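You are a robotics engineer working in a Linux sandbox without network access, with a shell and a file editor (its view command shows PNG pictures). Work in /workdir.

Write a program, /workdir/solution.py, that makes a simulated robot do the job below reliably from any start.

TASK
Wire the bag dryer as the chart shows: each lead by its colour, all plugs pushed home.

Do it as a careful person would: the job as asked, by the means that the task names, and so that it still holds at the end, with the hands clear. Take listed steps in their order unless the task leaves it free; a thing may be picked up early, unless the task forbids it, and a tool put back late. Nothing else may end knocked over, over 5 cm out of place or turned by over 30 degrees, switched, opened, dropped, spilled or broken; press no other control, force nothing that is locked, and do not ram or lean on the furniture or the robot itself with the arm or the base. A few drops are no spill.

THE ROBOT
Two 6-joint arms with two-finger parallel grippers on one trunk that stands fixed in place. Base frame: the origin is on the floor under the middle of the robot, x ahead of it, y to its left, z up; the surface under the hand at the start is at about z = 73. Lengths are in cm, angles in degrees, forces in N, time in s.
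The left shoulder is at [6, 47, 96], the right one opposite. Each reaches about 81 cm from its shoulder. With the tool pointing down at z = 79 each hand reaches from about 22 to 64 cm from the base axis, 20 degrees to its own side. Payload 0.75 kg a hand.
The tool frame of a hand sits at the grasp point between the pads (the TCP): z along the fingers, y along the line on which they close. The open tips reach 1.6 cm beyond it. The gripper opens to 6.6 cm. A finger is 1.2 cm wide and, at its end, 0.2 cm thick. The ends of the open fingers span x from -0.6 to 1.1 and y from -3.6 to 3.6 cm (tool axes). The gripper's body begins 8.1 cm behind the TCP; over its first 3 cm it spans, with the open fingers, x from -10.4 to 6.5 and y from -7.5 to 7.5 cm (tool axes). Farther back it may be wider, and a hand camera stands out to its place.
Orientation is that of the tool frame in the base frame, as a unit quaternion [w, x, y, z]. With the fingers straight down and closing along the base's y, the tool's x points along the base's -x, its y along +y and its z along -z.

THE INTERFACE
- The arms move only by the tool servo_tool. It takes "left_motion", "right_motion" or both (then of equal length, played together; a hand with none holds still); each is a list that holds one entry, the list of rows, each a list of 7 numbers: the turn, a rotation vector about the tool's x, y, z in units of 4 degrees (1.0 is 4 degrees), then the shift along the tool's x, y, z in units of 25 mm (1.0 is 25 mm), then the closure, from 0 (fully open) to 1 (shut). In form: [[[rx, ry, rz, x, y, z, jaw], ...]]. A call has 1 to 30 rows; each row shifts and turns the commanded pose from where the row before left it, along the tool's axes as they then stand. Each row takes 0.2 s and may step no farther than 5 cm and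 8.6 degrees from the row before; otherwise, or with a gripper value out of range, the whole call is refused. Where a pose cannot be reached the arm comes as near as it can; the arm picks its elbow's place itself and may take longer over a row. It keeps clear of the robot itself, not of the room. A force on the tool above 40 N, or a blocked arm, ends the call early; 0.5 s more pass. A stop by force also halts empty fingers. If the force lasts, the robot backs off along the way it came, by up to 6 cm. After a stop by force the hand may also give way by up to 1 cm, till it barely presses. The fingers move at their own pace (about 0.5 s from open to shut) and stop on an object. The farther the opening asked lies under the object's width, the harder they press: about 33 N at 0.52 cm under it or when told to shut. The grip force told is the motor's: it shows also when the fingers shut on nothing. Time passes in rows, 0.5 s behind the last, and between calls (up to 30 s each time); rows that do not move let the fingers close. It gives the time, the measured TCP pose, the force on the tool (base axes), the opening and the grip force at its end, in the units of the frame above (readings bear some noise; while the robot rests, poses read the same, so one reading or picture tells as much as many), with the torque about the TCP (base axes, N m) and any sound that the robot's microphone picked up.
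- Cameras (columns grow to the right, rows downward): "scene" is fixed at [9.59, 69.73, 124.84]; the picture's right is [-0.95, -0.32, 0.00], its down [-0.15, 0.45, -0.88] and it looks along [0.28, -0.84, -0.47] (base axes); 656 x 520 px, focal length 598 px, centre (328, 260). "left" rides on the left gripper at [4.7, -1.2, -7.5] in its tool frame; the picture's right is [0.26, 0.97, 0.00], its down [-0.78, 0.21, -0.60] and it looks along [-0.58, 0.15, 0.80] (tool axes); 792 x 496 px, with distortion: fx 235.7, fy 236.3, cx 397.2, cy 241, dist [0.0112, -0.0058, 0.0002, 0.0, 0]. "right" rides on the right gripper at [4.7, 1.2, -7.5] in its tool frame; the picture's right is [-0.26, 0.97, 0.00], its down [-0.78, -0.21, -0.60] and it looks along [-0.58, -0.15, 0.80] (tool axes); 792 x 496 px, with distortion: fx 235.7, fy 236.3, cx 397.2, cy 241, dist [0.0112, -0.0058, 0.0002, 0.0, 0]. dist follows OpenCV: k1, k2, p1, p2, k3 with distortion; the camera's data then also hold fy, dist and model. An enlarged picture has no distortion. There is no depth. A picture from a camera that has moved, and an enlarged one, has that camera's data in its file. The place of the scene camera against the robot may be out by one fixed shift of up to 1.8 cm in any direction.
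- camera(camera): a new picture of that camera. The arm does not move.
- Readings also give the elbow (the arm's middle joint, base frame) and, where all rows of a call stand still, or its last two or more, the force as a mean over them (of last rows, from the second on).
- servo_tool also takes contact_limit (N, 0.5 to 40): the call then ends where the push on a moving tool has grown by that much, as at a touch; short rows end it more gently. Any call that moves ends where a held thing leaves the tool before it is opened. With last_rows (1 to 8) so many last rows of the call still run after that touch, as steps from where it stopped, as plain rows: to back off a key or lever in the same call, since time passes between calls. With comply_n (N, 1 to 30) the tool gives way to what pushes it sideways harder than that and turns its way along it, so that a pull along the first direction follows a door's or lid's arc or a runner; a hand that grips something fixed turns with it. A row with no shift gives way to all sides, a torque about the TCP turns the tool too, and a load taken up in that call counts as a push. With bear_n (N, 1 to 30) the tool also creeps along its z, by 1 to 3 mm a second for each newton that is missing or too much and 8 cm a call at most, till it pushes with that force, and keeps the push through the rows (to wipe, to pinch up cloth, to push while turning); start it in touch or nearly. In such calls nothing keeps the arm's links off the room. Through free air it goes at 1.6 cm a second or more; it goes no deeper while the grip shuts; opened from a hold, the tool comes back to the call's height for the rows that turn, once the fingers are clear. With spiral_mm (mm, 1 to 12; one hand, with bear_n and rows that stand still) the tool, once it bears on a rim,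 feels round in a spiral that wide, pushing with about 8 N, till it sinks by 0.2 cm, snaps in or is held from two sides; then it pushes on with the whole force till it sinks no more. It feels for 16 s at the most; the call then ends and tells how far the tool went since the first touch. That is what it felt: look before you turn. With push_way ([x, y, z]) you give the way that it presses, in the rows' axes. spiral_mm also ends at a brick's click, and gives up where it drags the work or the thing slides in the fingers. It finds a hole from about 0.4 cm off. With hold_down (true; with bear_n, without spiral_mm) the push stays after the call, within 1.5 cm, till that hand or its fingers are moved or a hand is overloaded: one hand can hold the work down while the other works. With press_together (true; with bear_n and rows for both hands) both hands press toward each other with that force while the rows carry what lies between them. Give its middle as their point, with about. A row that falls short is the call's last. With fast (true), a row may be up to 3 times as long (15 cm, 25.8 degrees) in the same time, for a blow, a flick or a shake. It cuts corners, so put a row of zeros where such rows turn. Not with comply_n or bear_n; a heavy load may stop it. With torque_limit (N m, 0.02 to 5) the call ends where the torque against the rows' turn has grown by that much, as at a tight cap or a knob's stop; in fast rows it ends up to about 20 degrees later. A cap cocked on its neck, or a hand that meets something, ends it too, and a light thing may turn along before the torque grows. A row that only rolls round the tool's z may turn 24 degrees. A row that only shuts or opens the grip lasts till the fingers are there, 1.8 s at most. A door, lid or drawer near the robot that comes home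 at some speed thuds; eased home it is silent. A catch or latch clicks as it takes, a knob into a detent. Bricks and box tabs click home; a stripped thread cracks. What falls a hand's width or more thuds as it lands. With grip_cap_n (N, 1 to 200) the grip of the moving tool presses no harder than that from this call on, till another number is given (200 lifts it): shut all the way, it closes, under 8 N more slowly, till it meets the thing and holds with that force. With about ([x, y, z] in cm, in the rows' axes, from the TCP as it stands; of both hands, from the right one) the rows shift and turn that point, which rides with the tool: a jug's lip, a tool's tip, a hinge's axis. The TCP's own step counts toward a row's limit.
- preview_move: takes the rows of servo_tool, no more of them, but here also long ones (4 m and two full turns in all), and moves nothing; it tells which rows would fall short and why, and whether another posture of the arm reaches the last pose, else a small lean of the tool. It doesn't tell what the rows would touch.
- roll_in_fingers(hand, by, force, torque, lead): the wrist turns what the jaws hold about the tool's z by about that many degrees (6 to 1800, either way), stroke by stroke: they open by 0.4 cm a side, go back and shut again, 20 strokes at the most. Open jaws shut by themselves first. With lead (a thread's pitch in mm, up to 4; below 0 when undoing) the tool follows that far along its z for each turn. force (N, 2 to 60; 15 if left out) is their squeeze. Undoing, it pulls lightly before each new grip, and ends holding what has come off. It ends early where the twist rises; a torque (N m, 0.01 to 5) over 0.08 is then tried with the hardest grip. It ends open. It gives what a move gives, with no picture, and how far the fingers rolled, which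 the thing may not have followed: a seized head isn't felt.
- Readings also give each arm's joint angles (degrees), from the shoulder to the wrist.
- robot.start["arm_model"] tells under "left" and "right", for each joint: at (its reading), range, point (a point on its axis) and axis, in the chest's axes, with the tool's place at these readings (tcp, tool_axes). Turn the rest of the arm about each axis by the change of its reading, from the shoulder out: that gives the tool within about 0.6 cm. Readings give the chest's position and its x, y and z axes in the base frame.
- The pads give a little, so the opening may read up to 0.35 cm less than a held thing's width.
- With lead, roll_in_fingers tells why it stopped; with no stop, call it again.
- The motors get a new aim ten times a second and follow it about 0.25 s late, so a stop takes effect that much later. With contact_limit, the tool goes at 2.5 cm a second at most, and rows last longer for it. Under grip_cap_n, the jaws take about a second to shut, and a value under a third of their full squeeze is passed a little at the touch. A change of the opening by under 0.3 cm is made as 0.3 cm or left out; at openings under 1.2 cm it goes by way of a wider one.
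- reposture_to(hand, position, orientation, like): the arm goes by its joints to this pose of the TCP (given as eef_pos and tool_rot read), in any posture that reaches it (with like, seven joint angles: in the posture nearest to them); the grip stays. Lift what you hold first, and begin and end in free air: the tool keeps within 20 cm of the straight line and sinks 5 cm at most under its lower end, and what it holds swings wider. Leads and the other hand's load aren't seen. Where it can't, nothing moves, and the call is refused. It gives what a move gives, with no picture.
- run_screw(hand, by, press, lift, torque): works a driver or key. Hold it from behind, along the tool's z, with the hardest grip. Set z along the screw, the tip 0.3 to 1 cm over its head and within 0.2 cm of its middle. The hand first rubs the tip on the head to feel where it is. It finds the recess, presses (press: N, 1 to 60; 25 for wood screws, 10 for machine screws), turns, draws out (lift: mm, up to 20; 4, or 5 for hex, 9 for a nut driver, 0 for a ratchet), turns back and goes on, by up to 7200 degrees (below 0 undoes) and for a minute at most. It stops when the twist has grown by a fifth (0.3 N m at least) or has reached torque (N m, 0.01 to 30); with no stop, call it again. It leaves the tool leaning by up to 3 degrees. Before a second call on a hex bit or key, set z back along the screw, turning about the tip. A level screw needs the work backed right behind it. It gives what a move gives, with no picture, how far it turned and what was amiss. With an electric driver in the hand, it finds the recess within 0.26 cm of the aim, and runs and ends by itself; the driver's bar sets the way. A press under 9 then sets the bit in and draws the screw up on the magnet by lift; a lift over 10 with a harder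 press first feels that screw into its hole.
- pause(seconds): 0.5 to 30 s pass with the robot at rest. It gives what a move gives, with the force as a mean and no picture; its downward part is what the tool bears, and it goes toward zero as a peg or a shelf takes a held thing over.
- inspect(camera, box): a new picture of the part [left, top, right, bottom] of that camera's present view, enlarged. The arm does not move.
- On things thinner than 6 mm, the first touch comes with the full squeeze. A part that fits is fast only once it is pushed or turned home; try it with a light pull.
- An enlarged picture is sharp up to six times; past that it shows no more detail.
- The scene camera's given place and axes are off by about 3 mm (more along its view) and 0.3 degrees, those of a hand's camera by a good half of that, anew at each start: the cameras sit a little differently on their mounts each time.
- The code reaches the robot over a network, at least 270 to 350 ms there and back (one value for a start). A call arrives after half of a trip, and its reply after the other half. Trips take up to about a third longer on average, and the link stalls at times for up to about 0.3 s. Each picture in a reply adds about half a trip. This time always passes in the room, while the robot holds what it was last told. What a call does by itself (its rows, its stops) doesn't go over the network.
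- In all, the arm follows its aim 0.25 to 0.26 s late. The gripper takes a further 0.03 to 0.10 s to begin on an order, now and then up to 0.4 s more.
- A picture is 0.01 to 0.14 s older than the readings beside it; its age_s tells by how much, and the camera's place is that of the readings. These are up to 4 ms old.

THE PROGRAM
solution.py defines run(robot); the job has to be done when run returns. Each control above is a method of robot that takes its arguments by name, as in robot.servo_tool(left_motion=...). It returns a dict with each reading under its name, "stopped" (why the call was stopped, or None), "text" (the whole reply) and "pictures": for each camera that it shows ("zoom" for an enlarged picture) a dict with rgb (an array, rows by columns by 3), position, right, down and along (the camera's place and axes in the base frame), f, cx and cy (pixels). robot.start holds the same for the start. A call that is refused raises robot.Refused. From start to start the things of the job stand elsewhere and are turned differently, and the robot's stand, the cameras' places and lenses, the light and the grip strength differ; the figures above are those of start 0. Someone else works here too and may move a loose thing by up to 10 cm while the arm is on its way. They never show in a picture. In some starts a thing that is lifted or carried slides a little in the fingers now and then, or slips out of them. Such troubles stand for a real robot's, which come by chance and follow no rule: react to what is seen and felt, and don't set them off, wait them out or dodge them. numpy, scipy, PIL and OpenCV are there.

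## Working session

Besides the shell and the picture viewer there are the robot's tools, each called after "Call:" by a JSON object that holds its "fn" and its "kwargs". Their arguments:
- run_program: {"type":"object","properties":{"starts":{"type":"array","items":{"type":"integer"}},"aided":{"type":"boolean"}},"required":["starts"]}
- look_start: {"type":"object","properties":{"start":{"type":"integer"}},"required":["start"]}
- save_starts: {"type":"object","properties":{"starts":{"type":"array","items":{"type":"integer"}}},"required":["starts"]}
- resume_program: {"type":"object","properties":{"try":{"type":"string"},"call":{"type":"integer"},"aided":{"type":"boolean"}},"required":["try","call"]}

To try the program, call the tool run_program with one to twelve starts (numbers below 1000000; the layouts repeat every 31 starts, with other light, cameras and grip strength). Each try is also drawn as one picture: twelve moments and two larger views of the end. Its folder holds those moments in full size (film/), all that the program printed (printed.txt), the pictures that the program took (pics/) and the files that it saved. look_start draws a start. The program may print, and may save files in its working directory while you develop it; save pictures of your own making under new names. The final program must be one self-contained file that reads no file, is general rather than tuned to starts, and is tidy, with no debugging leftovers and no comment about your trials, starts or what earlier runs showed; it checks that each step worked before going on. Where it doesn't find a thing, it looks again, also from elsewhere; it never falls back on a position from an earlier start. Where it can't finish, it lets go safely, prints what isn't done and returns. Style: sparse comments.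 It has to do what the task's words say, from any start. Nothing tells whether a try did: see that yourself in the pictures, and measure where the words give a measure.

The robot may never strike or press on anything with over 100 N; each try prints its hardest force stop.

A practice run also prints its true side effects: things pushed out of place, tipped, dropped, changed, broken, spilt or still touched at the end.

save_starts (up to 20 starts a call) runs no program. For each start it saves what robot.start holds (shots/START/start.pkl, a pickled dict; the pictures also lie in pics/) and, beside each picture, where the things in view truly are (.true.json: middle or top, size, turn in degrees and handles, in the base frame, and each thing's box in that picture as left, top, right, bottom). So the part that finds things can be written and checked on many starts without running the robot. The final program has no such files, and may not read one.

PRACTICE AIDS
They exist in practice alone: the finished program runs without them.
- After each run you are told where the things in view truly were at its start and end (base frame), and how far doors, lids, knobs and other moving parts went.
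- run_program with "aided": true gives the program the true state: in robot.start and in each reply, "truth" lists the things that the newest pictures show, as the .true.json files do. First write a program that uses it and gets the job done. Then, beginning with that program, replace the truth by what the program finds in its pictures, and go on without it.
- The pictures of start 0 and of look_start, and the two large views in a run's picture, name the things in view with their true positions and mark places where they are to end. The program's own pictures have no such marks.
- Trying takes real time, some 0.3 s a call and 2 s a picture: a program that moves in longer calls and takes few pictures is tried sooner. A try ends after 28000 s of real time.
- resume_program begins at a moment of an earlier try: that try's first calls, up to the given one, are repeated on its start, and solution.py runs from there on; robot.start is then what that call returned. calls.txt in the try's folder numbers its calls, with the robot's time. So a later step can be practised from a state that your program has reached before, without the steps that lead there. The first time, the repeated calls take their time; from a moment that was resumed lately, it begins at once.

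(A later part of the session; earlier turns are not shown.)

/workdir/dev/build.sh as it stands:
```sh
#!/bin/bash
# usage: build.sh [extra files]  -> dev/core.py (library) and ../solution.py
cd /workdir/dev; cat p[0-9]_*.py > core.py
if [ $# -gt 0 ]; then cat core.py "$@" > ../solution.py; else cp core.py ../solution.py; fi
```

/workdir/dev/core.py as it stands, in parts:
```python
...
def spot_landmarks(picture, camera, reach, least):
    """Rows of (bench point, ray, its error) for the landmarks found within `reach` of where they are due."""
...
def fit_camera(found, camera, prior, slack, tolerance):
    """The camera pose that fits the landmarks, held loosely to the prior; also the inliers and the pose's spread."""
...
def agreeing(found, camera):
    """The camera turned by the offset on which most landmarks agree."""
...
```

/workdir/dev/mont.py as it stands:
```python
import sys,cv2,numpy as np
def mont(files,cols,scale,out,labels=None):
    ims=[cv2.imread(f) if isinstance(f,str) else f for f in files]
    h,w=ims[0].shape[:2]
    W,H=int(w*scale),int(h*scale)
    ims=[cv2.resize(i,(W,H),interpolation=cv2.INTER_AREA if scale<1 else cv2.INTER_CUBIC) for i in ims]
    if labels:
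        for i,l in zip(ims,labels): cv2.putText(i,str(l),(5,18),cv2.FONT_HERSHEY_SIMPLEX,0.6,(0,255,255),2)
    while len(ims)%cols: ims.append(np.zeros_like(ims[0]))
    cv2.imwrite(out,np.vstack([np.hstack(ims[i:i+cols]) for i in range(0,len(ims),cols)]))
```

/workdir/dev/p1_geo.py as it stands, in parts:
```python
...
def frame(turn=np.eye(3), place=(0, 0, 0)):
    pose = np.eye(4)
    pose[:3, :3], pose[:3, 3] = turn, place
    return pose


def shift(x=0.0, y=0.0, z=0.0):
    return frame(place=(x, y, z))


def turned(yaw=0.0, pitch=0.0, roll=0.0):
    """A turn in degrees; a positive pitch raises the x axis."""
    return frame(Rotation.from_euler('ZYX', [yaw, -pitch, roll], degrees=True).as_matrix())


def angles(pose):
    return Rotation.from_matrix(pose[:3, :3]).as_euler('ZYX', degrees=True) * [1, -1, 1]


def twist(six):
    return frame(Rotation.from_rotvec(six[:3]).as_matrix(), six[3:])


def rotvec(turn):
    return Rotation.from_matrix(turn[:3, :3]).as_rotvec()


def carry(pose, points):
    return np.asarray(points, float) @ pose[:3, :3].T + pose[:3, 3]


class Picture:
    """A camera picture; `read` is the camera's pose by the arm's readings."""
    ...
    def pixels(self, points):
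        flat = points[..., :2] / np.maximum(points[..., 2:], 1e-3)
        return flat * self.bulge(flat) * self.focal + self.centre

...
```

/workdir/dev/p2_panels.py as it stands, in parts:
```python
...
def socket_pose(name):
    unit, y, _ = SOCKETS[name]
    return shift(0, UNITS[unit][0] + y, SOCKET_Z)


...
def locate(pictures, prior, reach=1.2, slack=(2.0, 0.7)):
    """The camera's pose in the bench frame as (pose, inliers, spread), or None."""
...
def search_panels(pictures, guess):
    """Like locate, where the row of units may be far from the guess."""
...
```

```bash
cd /workdir/dev; cat > p4_arms.py <<'E'

# ---------------------------------------------------------------- the arms

FINGERS_DOWN = frame(np.diag([-1.0, 1.0, -1.0]))
FULL_OPENING = 6.6


def tool_pose(x, y, z, yaw=0.0, pitch=0.0):
    return shift(x, y, z) @ turned(yaw, pitch) @ FINGERS_DOWN


def distance(a, b):
    """How far two poses lie apart, in cm and in degrees."""
    return norm(a[:3, 3] - b[:3, 3]), np.degrees(norm(rotvec(inv(a) @ b)))


class Calibration:
    """Where the bench stands, and how far each arm's joints and camera are from their readings.

    Per arm: six joint offsets, six sags under the arm's weight, and the camera's turn and shift.
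    """
    SPREAD = np.r_[[0.05] * 6, [0.015] * 6, [0.004] * 3, [0.15] * 3]

    def __init__(self):
        self.bench = np.array([50.0, 0.0, 73.0, 0.0])
        self.arm = {'left': np.zeros(18), 'right': np.zeros(18)}
        self.fixes = []

    def bench_pose(self, bench=None):
        x, y, z, yaw = self.bench if bench is None else bench
        return shift(x, y, z) @ turned(yaw)

    @staticmethod
    def bend(screws, arm):
        """The rigid motion from the read to the true hand; `screws` is what Hand.screws gives."""
        axes, points, levers = screws
        turns = Rotation.from_rotvec(axes * (arm[:6] + arm[6:12] * levers)[:, None]).as_matrix()
        pose = np.eye(4)
        for turn, point in zip(turns, points):
            pose = pose @ frame(turn, point - turn @ point)
        return pose

    def add(self, side, screws, read, camera, spread):
        self.fixes.append((side, screws, read, camera, np.repeat([np.radians(np.hypot(spread[0], 0.25)),
                                                                  np.hypot(spread[1], 0.07)], 3)))
        fixes = self.fixes[:8] + self.fixes[8:][-24:]

        def residuals(x):
            arms, bench, out = {'left': x[4:22], 'right': x[22:]}, self.bench_pose(x[:4]), []
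            for side, screws, read, camera, sigma in fixes:
                off = inv(bench @ camera) @ self.bend(screws, arms[side]) @ read @ twist(arms[side][12:])
                miss = np.r_[rotvec(off), off[:3, 3]] / sigma
                out.append(miss / (1 + miss @ miss / 20) ** 0.25)
            return np.concatenate([*out, x[4:] / np.tile(self.SPREAD, 2), [(x[2] - 73) / 1.0, x[3] / 8]])

        x = np.r_[self.bench, self.arm['left'], self.arm['right']]
        x = least_squares(residuals, x, x_scale='jac', max_nfev=12 if len(fixes) < 4 else 2).x
        self.bench, self.arm = x[:4], {'left': x[4:22], 'right': x[22:]}


class Hand:
    def __init__(self, robot, side, calibration):
        self.robot, self.side, self.calibration = robot, side, calibration
        self.sign = 1 if side == 'left' else -1
        self.state = robot.start
        self.opening = FULL_OPENING
        self.mount = inv(self.read()) @ Picture(robot.start['pictures'][side]).read
        self.lens = Picture(robot.start['pictures'][side])

    def reading(self, name):
        return self.state[f'{self.side}_{name}']

    def read(self):
        w, x, y, z = self.reading('tool_rot')
        return frame(Rotation.from_quat([x, y, z, w]).as_matrix(), self.reading('eef_pos'))

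    def screws(self):
        """The joints' axes, points on them, and the lever that the hand's weight has about each."""
        model = self.robot.start['arm_model'][self.side]
        pose, axes, points = frame(np.array(self.state['chest axes']).T, self.state['chest position']), [], []
        for axis, point, at, now in zip(model['axis'], model['point'], model['at'], self.reading('joint angles')):
            if norm(axis) > 0.5:
                axes.append(pose[:3, :3] @ axis)
                points.append(carry(pose, point))
                turn = Rotation.from_rotvec(np.array(axis) * np.radians(now - at)).as_matrix()
                pose = pose @ frame(turn, point - turn @ point)
        levers = (np.cross(self.read()[:3, 3] - points, (0, 0, -1)) * axes).sum(1) / 40
        return np.array(axes), np.array(points), levers

    def to_bench(self):
        calibration = self.calibration
        return inv(calibration.bench_pose()) @ calibration.bend(self.screws(), calibration.arm[self.side])

    def pose(self):
        """The tool's true pose in the bench frame."""
        return self.to_bench() @ self.read()

    def camera_in_tool(self):
        return self.mount @ twist(self.calibration.arm[self.side][12:])

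    def camera(self):
        return self.pose() @ self.camera_in_tool()

    def rows(self, start, goal, step=3.0, least=1):
        way, turn = goal[:3, 3] - start[:3, 3], rotvec(inv(start) @ goal)
        count = int(max(least, np.ceil(norm(way) / step), np.ceil(np.degrees(norm(turn)) / 6)))
        rows = []
        for i in range(count):
            axes = start[:3, :3] @ Rotation.from_rotvec(turn * i / count).as_matrix()
            rows.append([*np.degrees(turn) / count / 4, *way @ axes / count / 2.5, self.closure()])
        return rows

    def closure(self):
        return min(1.0, max(0.0, 1 - self.opening / FULL_OPENING))

    def still(self, count=1):
        return [[0.0] * 6 + [self.closure()]] * count

    def servo(self, rows, **options):
        for first in range(0, len(rows), 30):
            motion = [[[float(value) for value in row] for row in rows[first:first + 30]]]
            self.state = self.robot.servo_tool(**{f'{self.side}_motion': motion}, **options)
            if self.state['stopped']:
                break
        return self.state['stopped']

    def grip(self, opening, **options):
        self.opening = opening
        self.servo(self.still(3), **options)
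        return self.reading('grip_width')

    def move(self, *goals, step=3.0, **options):
        """Moves the tool through poses of the bench frame; tells why it was stopped, if it was."""
        rows, start = [], self.pose()
        for goal in goals:
            rows += self.rows(start, goal, step)
            start = goal
        return self.servo(rows, **options)

    def settle(self, goal, within=0.15, tries=4):
        """Moves to the goal and takes out what the soft joints leave."""
        for _ in range(tries):
            far, turn = distance(self.pose(), goal)
            if far < within and turn < 0.6 + 3 * within:
                return True
            if self.move(goal):
                return False
        return distance(self.pose(), goal)[0] < 2 * within

    def look(self):
        return Picture(self.robot.camera(camera=self.side)['pictures'][self.side])

    def zoom(self, pixel, times):
        """An enlarged picture around a pixel of the camera's view."""
        half = self.lens.size / times / 2
        middle = np.clip(pixel, half, self.lens.size - half)
        box = [int(value) for value in (*(middle - half), *(middle + half))]
        return Picture(self.robot.inspect(camera=self.side, box=box)['pictures']['zoom'])

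    def pixel(self, point):
        return self.lens.pixels(carry(inv(self.camera()), point))

    def learn(self, fix):
        self.calibration.add(self.side, self.screws(), self.read() @ self.mount, fix[0], fix[2])

E
cat > d_log.py <<'E'

import pickle, time
np.set_printoptions(precision=2, suppress=True, linewidth=170)
class Spy:
    def __init__(s, robot):
        s._r = robot; s.start = robot.start; s.log = []; s.Refused = robot.Refused
    def __getattr__(s, name):
        f = getattr(s._r, name)
        def call(**kw):
            r = f(**kw); s.log.append((name, kw, r)); return r
        return call
    def save(s):
        pickle.dump((s.start, s.log), open('log.pkl', 'wb'))
def run(robot):
    spy = Spy(robot)
    try: trial(spy)
    finally: spy.save()
def extra(r):
    return [l for l in r['text'].split('\n') if not l.startswith(('left', 'right', 'chest', 't:'))]
E
cat > x1.py <<'E'
def trial(robot):
    cal = Calibration(); L, R = Hand(robot, 'left', cal), Hand(robot, 'right', cal)
    R.move(tool_pose(-17, -30, 22, 0, 40))
    for h in (L, R):
        for y, z, p, yaw in ((18, 19, 40, 0), (26, 10, 30, -8), (8 if h is L else 20, 10, 35, 8)):
            h.move(tool_pose(-13, y * h.sign, z, yaw * h.sign, p)); h.servo(h.still())
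            pics = [h.look()]
            fix = search_panels(pics, h.camera()) if len(cal.fixes) in (0, 3) else locate(pics, h.camera())
            print(h.side, len(fix[1]), fix[2], distance(fix[0], h.camera())); h.learn(fix)
    R.settle(tool_pose(-8, -28, 11, 8, 58)); R.look(); R.zoom(R.pixel((0, -31, 3)), 3)
    R.move(tool_pose(-17, -30, 22, 0, 30))
    h = L
    h.move(tool_pose(-8, 6, 7, 0, 25))
    for ax in range(3):
        out = []
        for d in [.1]*5 + [-.1]*8:
            a = h.pose(); v = np.zeros(3); v[ax] = d
            h.move(shift(*v) @ a); out.append((h.pose()[:3, 3] - a[:3, 3]) * 10)
        print('axis', ax, 'mm'); print(np.array(out).T.round(1))
    for k in range(3):
        a = h.pose(); h.servo(h.still(2)); print('still', (h.pose()[:3, 3] - a[:3, 3]) * 10)
    plug = inv(shift(48.25, 0.0, 73) @ turned(.7)) @ shift(36.0 - 2.4 + 1.2 + 1.1, 1.5, 73.6)
    G = plug @ tool_pose(0, 0, 0, 0, 25) @ shift(z=-1.05)
    h.grip(3.0)
    print(h.settle(shift(z=3) @ G), distance(h.pose(), shift(z=3) @ G))
    h.look(); h.zoom(h.pixel(plug[:3, 3]), 4)
    print(h.settle(shift(z=.8) @ G), distance(h.pose(), shift(z=.8) @ G))
    print(h.move(G), h.pose()[:3, 3] - G[:3, 3], h.reading('force'))
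    print(h.move(G), h.pose()[:3, 3] - G[:3, 3], h.reading('force'))
    h.look(); h.zoom(h.pixel(plug[:3, 3]), 4)
    print(h.grip(0), h.reading('grasp_force'), extra(h.state))
    h.look(); h.zoom(h.pixel(plug[:3, 3]), 4)
    held = inv(h.pose()) @ plug
    S = socket_pose('1')
    h.move(shift(z=3.4) @ G)
    for back in (5, 3):
        h.settle(S @ shift(-back - 2.5) @ inv(held)); h.look(); h.zoom(h.pixel((h.pose() @ held)[:3, 3]), 4)
    h.settle(S @ shift(-.4 - 2.5) @ inv(held)); h.look(); z = h.zoom(h.pixel((h.pose() @ held)[:3, 3]), 4)
    print([t for t in robot.log[-1][2]['truth'] if t['name'] == 'red plug'])
    robot.inspect(camera='scene', box=[170, 260, 290, 355])
E
./build.sh d_log.py x1.py
```

```text
(no output)
```

Call:
{"fn": "run_program", "kwargs": {"starts": [0], "aided": true}}

```text
start 0: the program crashed; ended at 21 s after 16 calls; force stops 0; side effects: none; picture: runs/005_start0/film.png
truly, at the start (base frame, cm): red lead middle [24.5, 15.0, 73.2]; red plug middle [36.0, 1.5, 73.6], turned -90.0 degrees; red plug middle [35.8, 28.5, 73.6], turned -90.0 degrees; white lead middle [28.7, 13.1, 73.3]; white plug middle [37.6, 5.9, 73.6], turned -86.0 degrees; white plug middle [36.6, 21.4, 73.6], turned -86.0 degrees; yellow lead middle [32.6, -15.2, 73.3]; yellow plug middle [42.4, -9.4, 73.6], turned -102.0 degrees; yellow plug middle [39.1, -24.5, 73.6], turned -102.0 degrees; blue lead middle [26.8, -17.8, 73.2]; blue plug middle [37.7, -4.0, 73.6], turned -88.0 degrees; blue plug middle [38.5, -31.0, 73.6], turned -88.0 degrees; wiring chart middle [70.4, -0.6, 86.3], turned -88.0 degrees
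truly, at the end (base frame, cm): red lead middle [24.5, 15.0, 73.2]; red plug middle [36.0, 1.5, 73.6], turned -90.0 degrees; red plug middle [35.8, 28.5, 73.6], turned -90.0 degrees; white lead middle [28.7, 13.1, 73.3]; white plug middle [37.6, 5.9, 73.6], turned -86.0 degrees; white plug middle [36.6, 21.4, 73.6], turned -86.0 degrees; yellow lead middle [32.6, -15.2, 73.3]; yellow plug middle [42.4, -9.4, 73.6], turned -102.0 degrees; yellow plug middle [39.1, -24.5, 73.6], turned -102.0 degrees; blue lead middle [26.8, -17.8, 73.2]; blue plug middle [37.7, -4.0, 73.6], turned -88.0 degrees; blue plug middle [38.5, -31.0, 73.6], turned -88.0 degrees; wiring chart middle [70.4, -0.6, 86.3], turned -88.0 degrees
left 38 (np.float64(0.14101557045891763), np.float64(0.07058426331702938)) (np.float64(2.0192345009456445), np.float64(2.577286801760524))
left 22 (np.float64(0.4638506086865954), np.float64(0.20086690866702078)) (np.float64(0.09741525362157744), np.float64(0.3222169605580558))
left 27 (np.float64(0.32033150249296405), np.float64(0.13333463159718098)) (np.float64(0.23377203678882824), np.float64(0.1704757622890194))
right 46 (np.float64(0.11871064663803137), np.float64(0.06312761704062998)) (np.float64(1.3509945425419563), np.float64(4.000752965111546))
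Traceback (most recent call last):
  File "solution.py", line 489, in run
    try: trial(spy)
         ~~~~~^^^^^
  File "solution.py", line 501, in trial
    print(h.side, len(fix[1]), fix[2], distance(fix[0], h.camera())); h.learn(fix)
                      ~~~^^^
TypeError: 'NoneType' object is not subscriptable
```

```bash
cd /workdir/dev; cat > lg.py <<'E'
import pickle,glob,sys,cv2,numpy as np
from mont import mont
def load(run):
    d=sorted(glob.glob(f'/workdir/runs/{int(run):03d}_*'))[0]
    return pickle.load(open(d+'/log.pkl','rb'))
def pics(log): return [(i,c,p) for i,(n,k,r) in enumerate(log) for c,p in r.get('pictures',{}).items()]
if __name__=='__main__':
    st,log=load(sys.argv[1]); P=pics(log)
    if len(sys.argv)==2: print([(n,i,c) for n,(i,c,p) in enumerate(P)]); sys.exit()
    sel=eval('np.r_['+sys.argv[2]+']'); cols=int(sys.argv[3]); sc=float(sys.argv[4])
    ims=[(P[k][2]['rgb'][::-1,::-1,::-1] if log[P[k][0]][1].get('camera')!='scene' else P[k][2]['rgb'][...,::-1]).copy() for k in sel]
    ims=[cv2.resize(i,(792,496)) for i in ims]
    mont(ims,cols,sc,'/workdir/dev/m1.png',[f'{k%len(P)}:call{P[k][0]+1}' for k in sel])
E
python3 lg.py 5 "1:5" 2 0.8
```

```text
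(no output)
```

View /workdir/dev/m1.png

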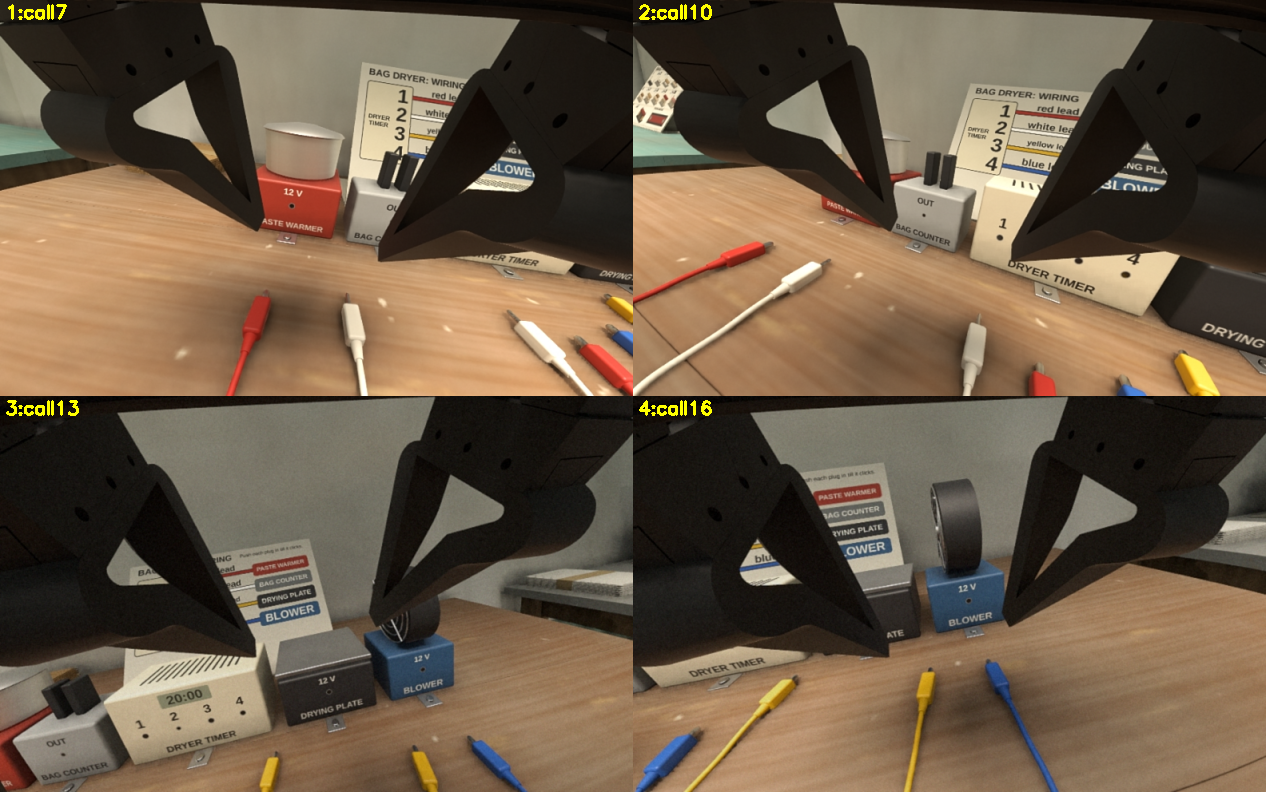

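```bash
cd /workdir/dev; cat > replay.py <<'E'
from core import *
from lg import load
np.set_printoptions(precision=2,suppress=True,linewidth=170)
class Dummy:
    def __init__(s,st): s.start=st
def walk(run,learn=True):
    """yields (index, hand, pictures at that pose), calibrating on the way"""
    st,log=load(run); cal=Calibration(); H={s:Hand(Dummy(st),s,cal) for s in('left','right')}; i=0
    while i<len(log):
        n,k,r=log[i]
        if 'left_eef_pos' in r:
            for h in H.values(): h.state=r
        if n in('camera','inspect') and k['camera']!='scene':
            j=i; ps=[]
            while j<len(log) and log[j][0] in('camera','inspect') and log[j][1]['camera']==k['camera']:
                ps.append(Picture(list(log[j][2]['pictures'].values())[0])); ps[-1].truth=log[j][2].get('truth'); j+=1
            h=H[k['camera']]
            h.fix=None
            if learn:
                h.prior=h.camera()
                h.fix=search_panels(ps,h.camera()) if not any(f[0]==h.side for f in cal.fixes) else locate(ps,h.camera())
            yield i,h,ps
            if h.fix and len(h.fix[1])>=8: h.learn(h.fix)
            i=j
        else: i+=1
E
cat > t7.py <<'E'
from replay import *
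for i,h,ps in walk(5):
    if i==15:
        C=h.camera(); f=np.array(spot_landmarks(ps[0],C,1.2,.7))
        due=carry(inv(C),f[:,:3]); print(np.c_[f[:,1:3],(f[:,3:5]-due[:,:2]/due[:,2:])*236])
        a=agreeing(f,C); fx=fit_camera(f,a,C,(2,.7),20); print(len(fx[1]),distance(fx[0],C),distance(a,C))
        f=np.array(spot_landmarks(ps[0],fx[0],.4,.8)); print(len(f))
E
python3 t7.py
```

```text
[[  0.54   1.2  -11.01  -1.17]]
1 (np.float64(0.20187446272530077), np.float64(1.0437228974652024)) (np.float64(0.0), np.float64(1.362649190583101))
1
```

```bash
cd /workdir/dev; python3 - <<'E'
s=open('p4_arms.py').read()
a=s.index('class Calibration'); b=s.index('class Hand')
s=s[:a]+'''class Calibration:
    """Kalman filter for where the bench stands, and how far each arm is from its readings.

    Per arm: six joint offsets, six sags under the hand's weight, and the camera's turn and shift on its mount.
    """
    ARM = {'left': slice(4, 22), 'right': slice(22, 40)}

    def __init__(self):
        arm = np.r_[[0.05] * 6, [0.015] * 6, [0.004] * 3, [0.15] * 3]
        self.values = np.r_[50.0, 0.0, 73.0, 0.0, np.zeros(36)]
        self.covariance = np.diag(np.r_[10, 20, 1, 8, arm, arm] ** 2)

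    def to_bench(self, side, screws, values=None):
        """The rigid motion that takes a read pose of this hand to its true pose in the bench frame."""
        values = self.values if values is None else values
        arm, (axes, points, levers) = values[self.ARM[side]], screws
        pose = turned(-values[3]) @ shift(*-values[:3])
        for turn, point in zip(Rotation.from_rotvec(axes * (arm[:6] + arm[6:12] * levers)[:, None]).as_matrix(), points):
            pose = pose @ frame(turn, point - turn @ point)
        return pose

    def seat(self, side, values=None):
        return twist((self.values if values is None else values)[self.ARM[side]][12:])

    def update(self, side, screws, read, camera, spread):
        def miss(values):
            off = inv(camera) @ self.to_bench(side, screws, values) @ read @ self.seat(side, values)
            return np.r_[rotvec(off), off[:3, 3]]

        noise = np.diag(np.repeat([np.radians(np.hypot(spread[0], 0.25)), np.hypot(spread[1], 0.07)], 3) ** 2)
        values = self.values
        for _ in range(3):
            now = miss(values)
            slope = np.column_stack([(miss(values + 1e-5 * e) - now) / 1e-5 for e in np.eye(len(values))])
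            surprise = slope @ (values - self.values) - now
            weight = inv(slope @ self.covariance @ slope.T + noise)
            gain = self.covariance @ slope.T @ weight
            values = self.values + gain @ surprise
        if surprise @ weight @ surprise > 40:
            return False
        self.values, self.covariance = values, self.covariance - gain @ slope @ self.covariance
        return True


'''+s[b:]
s=s.replace('''    def to_bench(self):
        calibration = self.calibration
        return inv(calibration.bench_pose()) @ calibration.bend(self.screws(), calibration.arm[self.side])

''','').replace("return self.to_bench() @ self.read()","return self.calibration.to_bench(self.side, self.screws()) @ self.read()")
s=s.replace("twist(self.calibration.arm[self.side][12:])","self.calibration.seat(self.side)")
s=s.replace("        self.calibration.add(self.side, self.screws(), self.read() @ self.mount, fix[0], fix[2])","        taken = self.calibration.update(self.side, self.screws(), self.read() @ self.mount, fix[0], fix[2])\n        self.fixes += taken\n        return taken")
s=s.replace("        self.opening = FULL_OPENING\n","        self.opening = FULL_OPENING\n        self.fixes = 0\n")
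open('p4_arms.py','w').write(s)
E
sed -i 's/not any(f\[0\]==h.side for f in cal.fixes)/not h.fixes/' replay.py
sed -i 's/len(cal.fixes) in (0, 3)/not h.fixes/; s/fix\[2\], distance(fix\[0\], h.camera()))/np.array(fix[2]), np.array(distance(fix[0], h.camera())))/' x1.py
./build.sh d_log.py x1.py; python3 -c "
from replay import *
for r in (5,4):
  for i,h,ps in walk(r): print(i,h.side,h.fix and (len(h.fix[1]),np.array(distance(h.prior,h.fix[0]))),h.calibration.values[:4],h.fixes)
"
```

```text
3 left (38, array([2.02, 2.58])) [50.  0. 73.  0.] 0
6 left (22, array([0.1 , 0.32])) [48.63  0.71 73.2   0.66] 1
9 left (27, array([0.24, 0.17])) [48.57  0.85 73.12  0.68] 2
12 right (46, array([1.41, 4.23])) [48.64  1.4  73.26  1.27] 0
15 right (17, array([0.42, 0.17])) [48.02  0.72 73.25  0.41] 1
3 left (45, array([2.11, 3.88])) [50.  0. 73.  0.] 0
6 left (43, array([0.44, 1.07])) [49.89  1.62 73.28  2.95] 1
9 left (51, array([0.18, 0.56])) [49.    0.99 72.88  1.32] 2
12 left (47, array([0.11, 0.68])) [48.69  0.94 73.09  0.97] 3
15 left (49, array([0.06, 0.16])) [48.54  1.11 73.13  1.15] 4
18 left (60, array([0.11, 0.42])) [48.45  1.06 73.15  1.  ] 5
21 left (54, array([0.07, 0.27])) [48.45  1.09 73.14  1.04] 6
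24 left (55, array([0.06, 0.52])) [48.4   0.96 73.09  0.88] 7
27 left (46, array([0.12, 0.37])) [48.4   0.96 73.13  0.86] 8
30 left (49, array([0.11, 0.42])) [48.48  0.85 73.06  0.77] 9
33 left (46, array([0.28, 0.37])) [48.65  0.94 73.04  0.91] 10
37 right (48, array([0.95, 3.92])) [48.6   0.96 73.15  1.02] 0
40 right (13, array([0.37, 1.75])) [48.21  0.58 73.13  0.52] 1
43 right (53, array([0.24, 0.37])) [48.27  0.64 73.14  0.61] 2
46 right (48, array([0.15, 0.3 ])) [48.55  0.85 73.13  0.96] 3
49 right (62, array([0.1 , 0.26])) [48.5   0.8  73.13  0.9 ] 4
52 right (60, array([0.14, 0.53])) [48.51  0.77 73.15  0.91] 5
55 right (63, array([0.09, 0.21])) [48.43  0.67 73.18  0.82] 6
58 right (54, array([0.08, 0.65])) [48.45  0.69 73.17  0.84] 7
61 right (45, array([0.09, 0.18])) [48.41  0.62 73.2   0.78] 8
```

Call:
{"fn": "run_program", "kwargs": {"starts": [0], "aided": true}}

```text
start 0: the program ran to its end; ended at 105 s after 100 calls; force stops 0; side effects: dr red lead a is still touched; picture: runs/006_start0/film.png
truly, at the start (base frame, cm): red lead middle [24.5, 15.0, 73.2]; red plug middle [36.0, 1.5, 73.6], turned -90.0 degrees; red plug middle [35.8, 28.5, 73.6], turned -90.0 degrees; white lead middle [28.7, 13.1, 73.3]; white plug middle [37.6, 5.9, 73.6], turned -86.0 degrees; white plug middle [36.6, 21.4, 73.6], turned -86.0 degrees; yellow lead middle [32.6, -15.2, 73.3]; yellow plug middle [42.4, -9.4, 73.6], turned -102.0 degrees; yellow plug middle [39.1, -24.5, 73.6], turned -102.0 degrees; blue lead middle [26.8, -17.8, 73.2]; blue plug middle [37.7, -4.0, 73.6], turned -88.0 degrees; blue plug middle [38.5, -31.0, 73.6], turned -88.0 degrees; wiring chart middle [70.4, -0.6, 86.3], turned -88.0 degrees
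truly, at the end (base frame, cm): red lead middle [29.2, 16.1, 74.1]; red plug middle [45.6, 5.7, 76.8], turned -90.0 degrees; red plug middle [35.8, 28.5, 73.6], turned -90.0 degrees; white lead middle [28.7, 13.1, 73.3]; white plug middle [37.6, 5.9, 73.6], turned -86.0 degrees; white plug middle [36.6, 21.4, 73.6], turned -86.0 degrees; yellow lead middle [32.6, -15.2, 73.3]; yellow plug middle [42.4, -9.4, 73.6], turned -102.0 degrees; yellow plug middle [39.1, -24.5, 73.6], turned -102.0 degrees; blue lead middle [26.8, -17.8, 73.2]; blue plug middle [37.7, -4.0, 73.6], turned -88.0 degrees; blue plug middle [38.5, -31.0, 73.6], turned -88.0 degrees; wiring chart middle [70.4, -0.6, 86.3], turned -88.0 degrees
left 38 [0.14 0.07] [2.02 2.55]
left 21 [0.57 0.25] [0.2  0.86]
left 28 [0.32 0.13] [0.25 0.3 ]
right 45 [0.12 0.06] [1.36 4.48]
right 24 [0.42 0.18] [0.26 0.25]
right 25 [0.29 0.12] [0.28 0.67]
axis 0 mm
[[ 0.   1.1  1.2  1.1  0.8  0.1  0.1  0.1 -0.1 -0.8 -1.  -1.3 -0.5]
 [-1.6 -0.6 -1.2  0.5 -0.3 -0.2 -0.1 -0.   0.1 -0.3 -0.6  0.9 -0.1]
 [-1.4 -0.4  0.2  0.3 -0.8  0.1  0.  -0.1 -0.2  0.  -0.2 -1.3 -0.1]]
axis 1 mm
[[-0.9 -0.8 -0.3 -1.2 -0.6 -0.1 -0.   0.1  0.8 -0.2  0.5  0.1  0.3]
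 [ 1.5  1.1  0.4  1.6  1.   0.  -0.  -0.2 -0.4 -2.1 -1.2 -0.2 -2.3]
 [-2.  -1.  -0.7 -1.9 -0.8  0.1  0.1  0.3  0.9  1.8  1.3  0.2  1.8]]
axis 2 mm
[[-0.1  0.1 -0.  -0.2 -0.1 -0.   0.1  0.   0.2  0.1 -0.3  0.8  0.2]
 [-0.1 -0.2 -0.1  0.2  0.1 -0.1 -0.1  0.  -0.6 -0.  -0.2 -0.8 -0.3]
 [ 0.4  0.1  0.3 -0.   0.1  0.1  0.2  0.   0.1 -0.1 -0.   0.2 -0.1]]
still [-0.09  0.01 -0.2 ]
still [ 0.   0.1 -0.2]
still [-0.11  0.18 -0.3 ]
True (np.float64(0.2657355183212453), np.float64(0.2898683373587479))
True (np.float64(0.11175108871563448), np.float64(0.23147584417410558))
None [-0.06  0.06  0.29] [-4.2, 6.9, 10.6]
None [-0.03 -0.09  0.28] [-7.5, 8.3, 13.5]
1.18 32.7 []
[{'name': 'red plug', 'centre': [45.6, 5.7, 76.8], 'size': [1.3, 1.2, 4.8], 'yaw': -90.0, 'tilt': 90, 'foot_top_z': [76.2, 77.5]}, {'name': 'red plug', 'centre': [35.8, 28.5, 73.6], 'size': [1.3, 1.2, 4.8], 'yaw': -90.0, 'tilt': 90, 'foot_top_z': [73.0, 74.2]}]
```

```bash
cd /workdir
cd dev; python3 lg.py 6; python3 lg.py 6 "11,12,14,16,18,20" 2 1.0
```

```text
[(0, 3, 'left'), (1, 6, 'left'), (2, 9, 'left'), (3, 12, 'right'), (4, 15, 'right'), (5, 18, 'right'), (6, 21, 'right'), (7, 22, 'zoom'), (8, 72, 'left'), (9, 73, 'zoom'), (10, 79, 'left'), (11, 80, 'zoom'), (12, 82, 'left'), (13, 83, 'zoom'), (14, 88, 'left'), (15, 89, 'zoom'), (16, 93, 'left'), (17, 94, 'zoom'), (18, 97, 'left'), (19, 98, 'zoom'), (20, 99, 'zoom')]
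```

View /workdir/dev/m1.png

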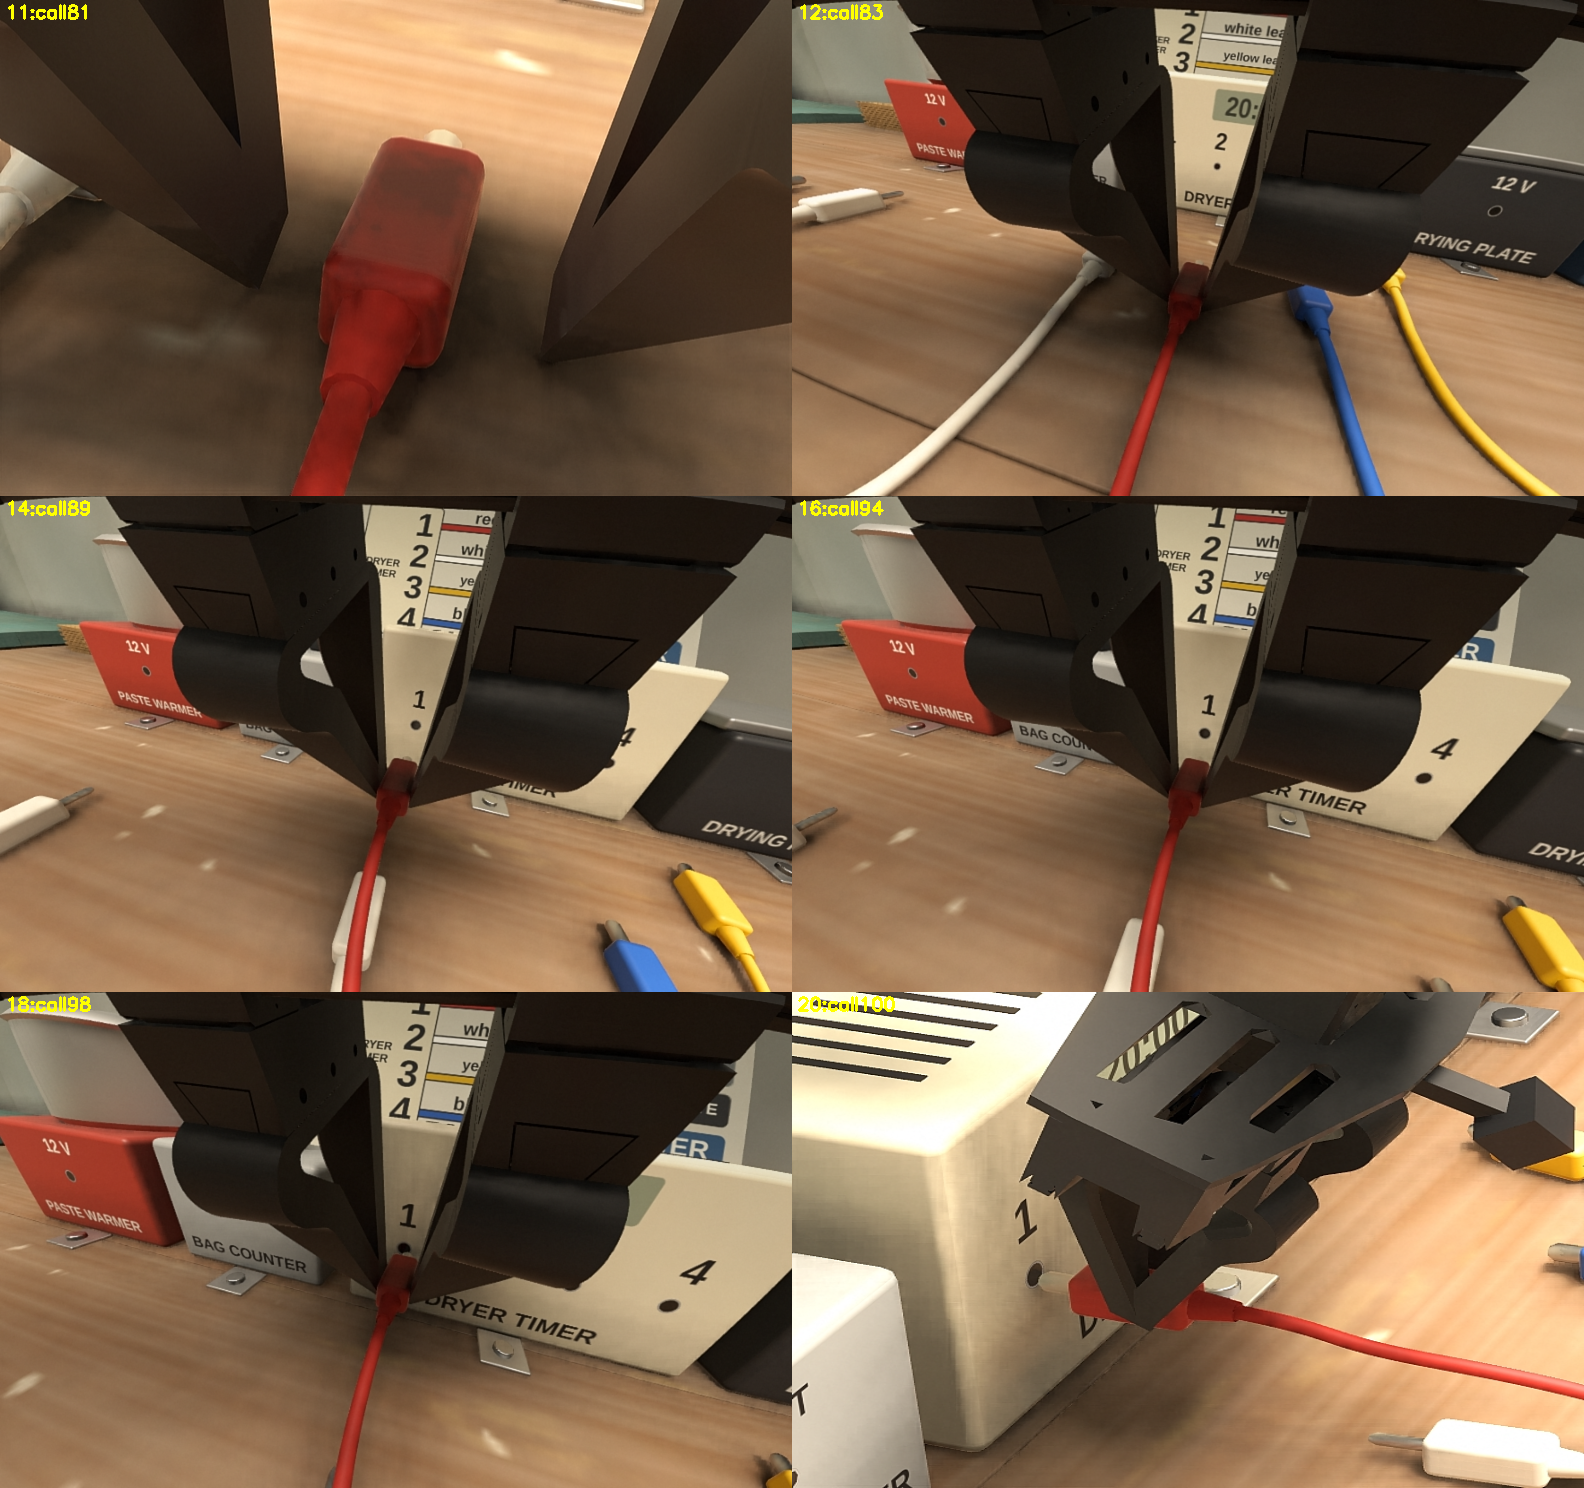

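```bash
cd /workdir/dev; python3 lg.py 6 "13,15,19,7" 2 1.0; python3 -c "
from replay import *
for i,h,ps in walk(6): print(i,h.side,h.fix and (len(h.fix[1]),np.array(h.fix[2]),np.array(distance(h.prior,h.fix[0]))),h.calibration.values[:4],h.fixes,h.pose()[:3,3],angles(h.pose()@FINGERS_DOWN),h.reading('force'))
print(h.calibration.values[4:22],h.mount)
"
```

```text
3 left (38, array([0.14, 0.07]), array([2.02, 2.55])) [50.  0. 73.  0.] 0 [-12.96  18.01  18.93] [-0.1  39.88  0.28] [1.5, -3.0, -0.8]
6 left (21, array([0.57, 0.25]), array([0.2 , 0.86])) [48.63  0.69 73.22  0.61] 1 [-13.27  25.33  10.14] [-7.99 30.38 -1.16] [-0.1, 0.4, 1.1]
9 left (28, array([0.32, 0.13]), array([0.25, 0.3 ])) [48.68  1.06 72.87  1.3 ] 2 [-12.74   8.57  10.21] [ 7.84 35.87  0.38] [-0.9, 2.3, 0.8]
12 right (45, array([0.12, 0.06]), array([1.36, 4.48])) [48.59  1.45 73.1   1.48] 0 [-13.07 -18.45  19.15] [ 0.2  40.38 -0.25] [-0.5, -3.0, -0.1]
15 right (24, array([0.42, 0.18]), array([0.26, 0.25])) [47.96  0.78 73.11  0.6 ] 1 [-13.22 -25.67  10.27] [ 7.63 30.55  0.64] [-0.7, 0.8, 2.3]
18 right (25, array([0.29, 0.12]), array([0.28, 0.67])) [48.09  0.76 72.99  0.78] 2 [-12.85 -20.21   9.37] [-7.49 34.5  -0.37] [-2.5, -0.3, 1.1]
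21 right (30, array([0.12, 0.04]), array([0.27, 0.7 ])) [47.98  0.51 72.99  0.65] 3 [ -8.12 -28.01  11.04] [ 8.91 57.76 -0.56] [-0.1, 0.3, 1.8]
72 left (13, array([0.61, 0.23]), array([0.1 , 0.27])) [48.17  0.74 73.22  0.9 ] 3 [-12.84   1.63   4.31] [-0.96 24.86  0.24] [0.0, -0.1, -0.1]
79 left (12, array([0.71, 0.26]), array([0.12, 0.24])) [48.2   0.72 73.2   0.87] 4 [-12.78   1.52   1.81] [-0.59 25.1  -0.11] [-7.5, 8.3, 13.5]
82 left (23, array([0.15, 0.06]), array([0.11, 0.25])) [48.18  0.73 73.2   0.9 ] 5 [-12.54   1.37   1.83] [-0.68 25.31 -0.8 ] [-2.4, 4.0, 8.9]
88 left (15, array([0.19, 0.06]), array([0.12, 0.11])) [48.17  0.68 73.18  0.89] 6 [-7.66  5.7   5.3 ] [-0.36 25.56 -0.73] [1.2, -1.1, -1.9]
93 left (24, array([0.13, 0.04]), array([0.12, 0.19])) [48.24  0.6  73.17  0.81] 7 [-5.77  5.73  5.16] [-0.1  25.24 -0.58] [-1.9, 1.9, 1.7]
97 left (30, array([0.1 , 0.03]), array([0.08, 0.18])) [48.3   0.55 73.15  0.73] 8 [-3.12  5.73  5.08] [-0.11 25.35 -0.69] [-2.5, 3.6, 0.5]
[ 0.01 -0.   -0.01 -0.04  0.01  0.01  0.   -0.    0.01 -0.    0.    0.    0.    0.    0.   -0.03  0.   -0.04] [[ 0.26 -0.78 -0.58  4.72]
 [ 0.97  0.21  0.15 -1.16]
 [-0.   -0.6   0.8  -7.52]
 [ 0.    0.    0.    1.  ]]
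```

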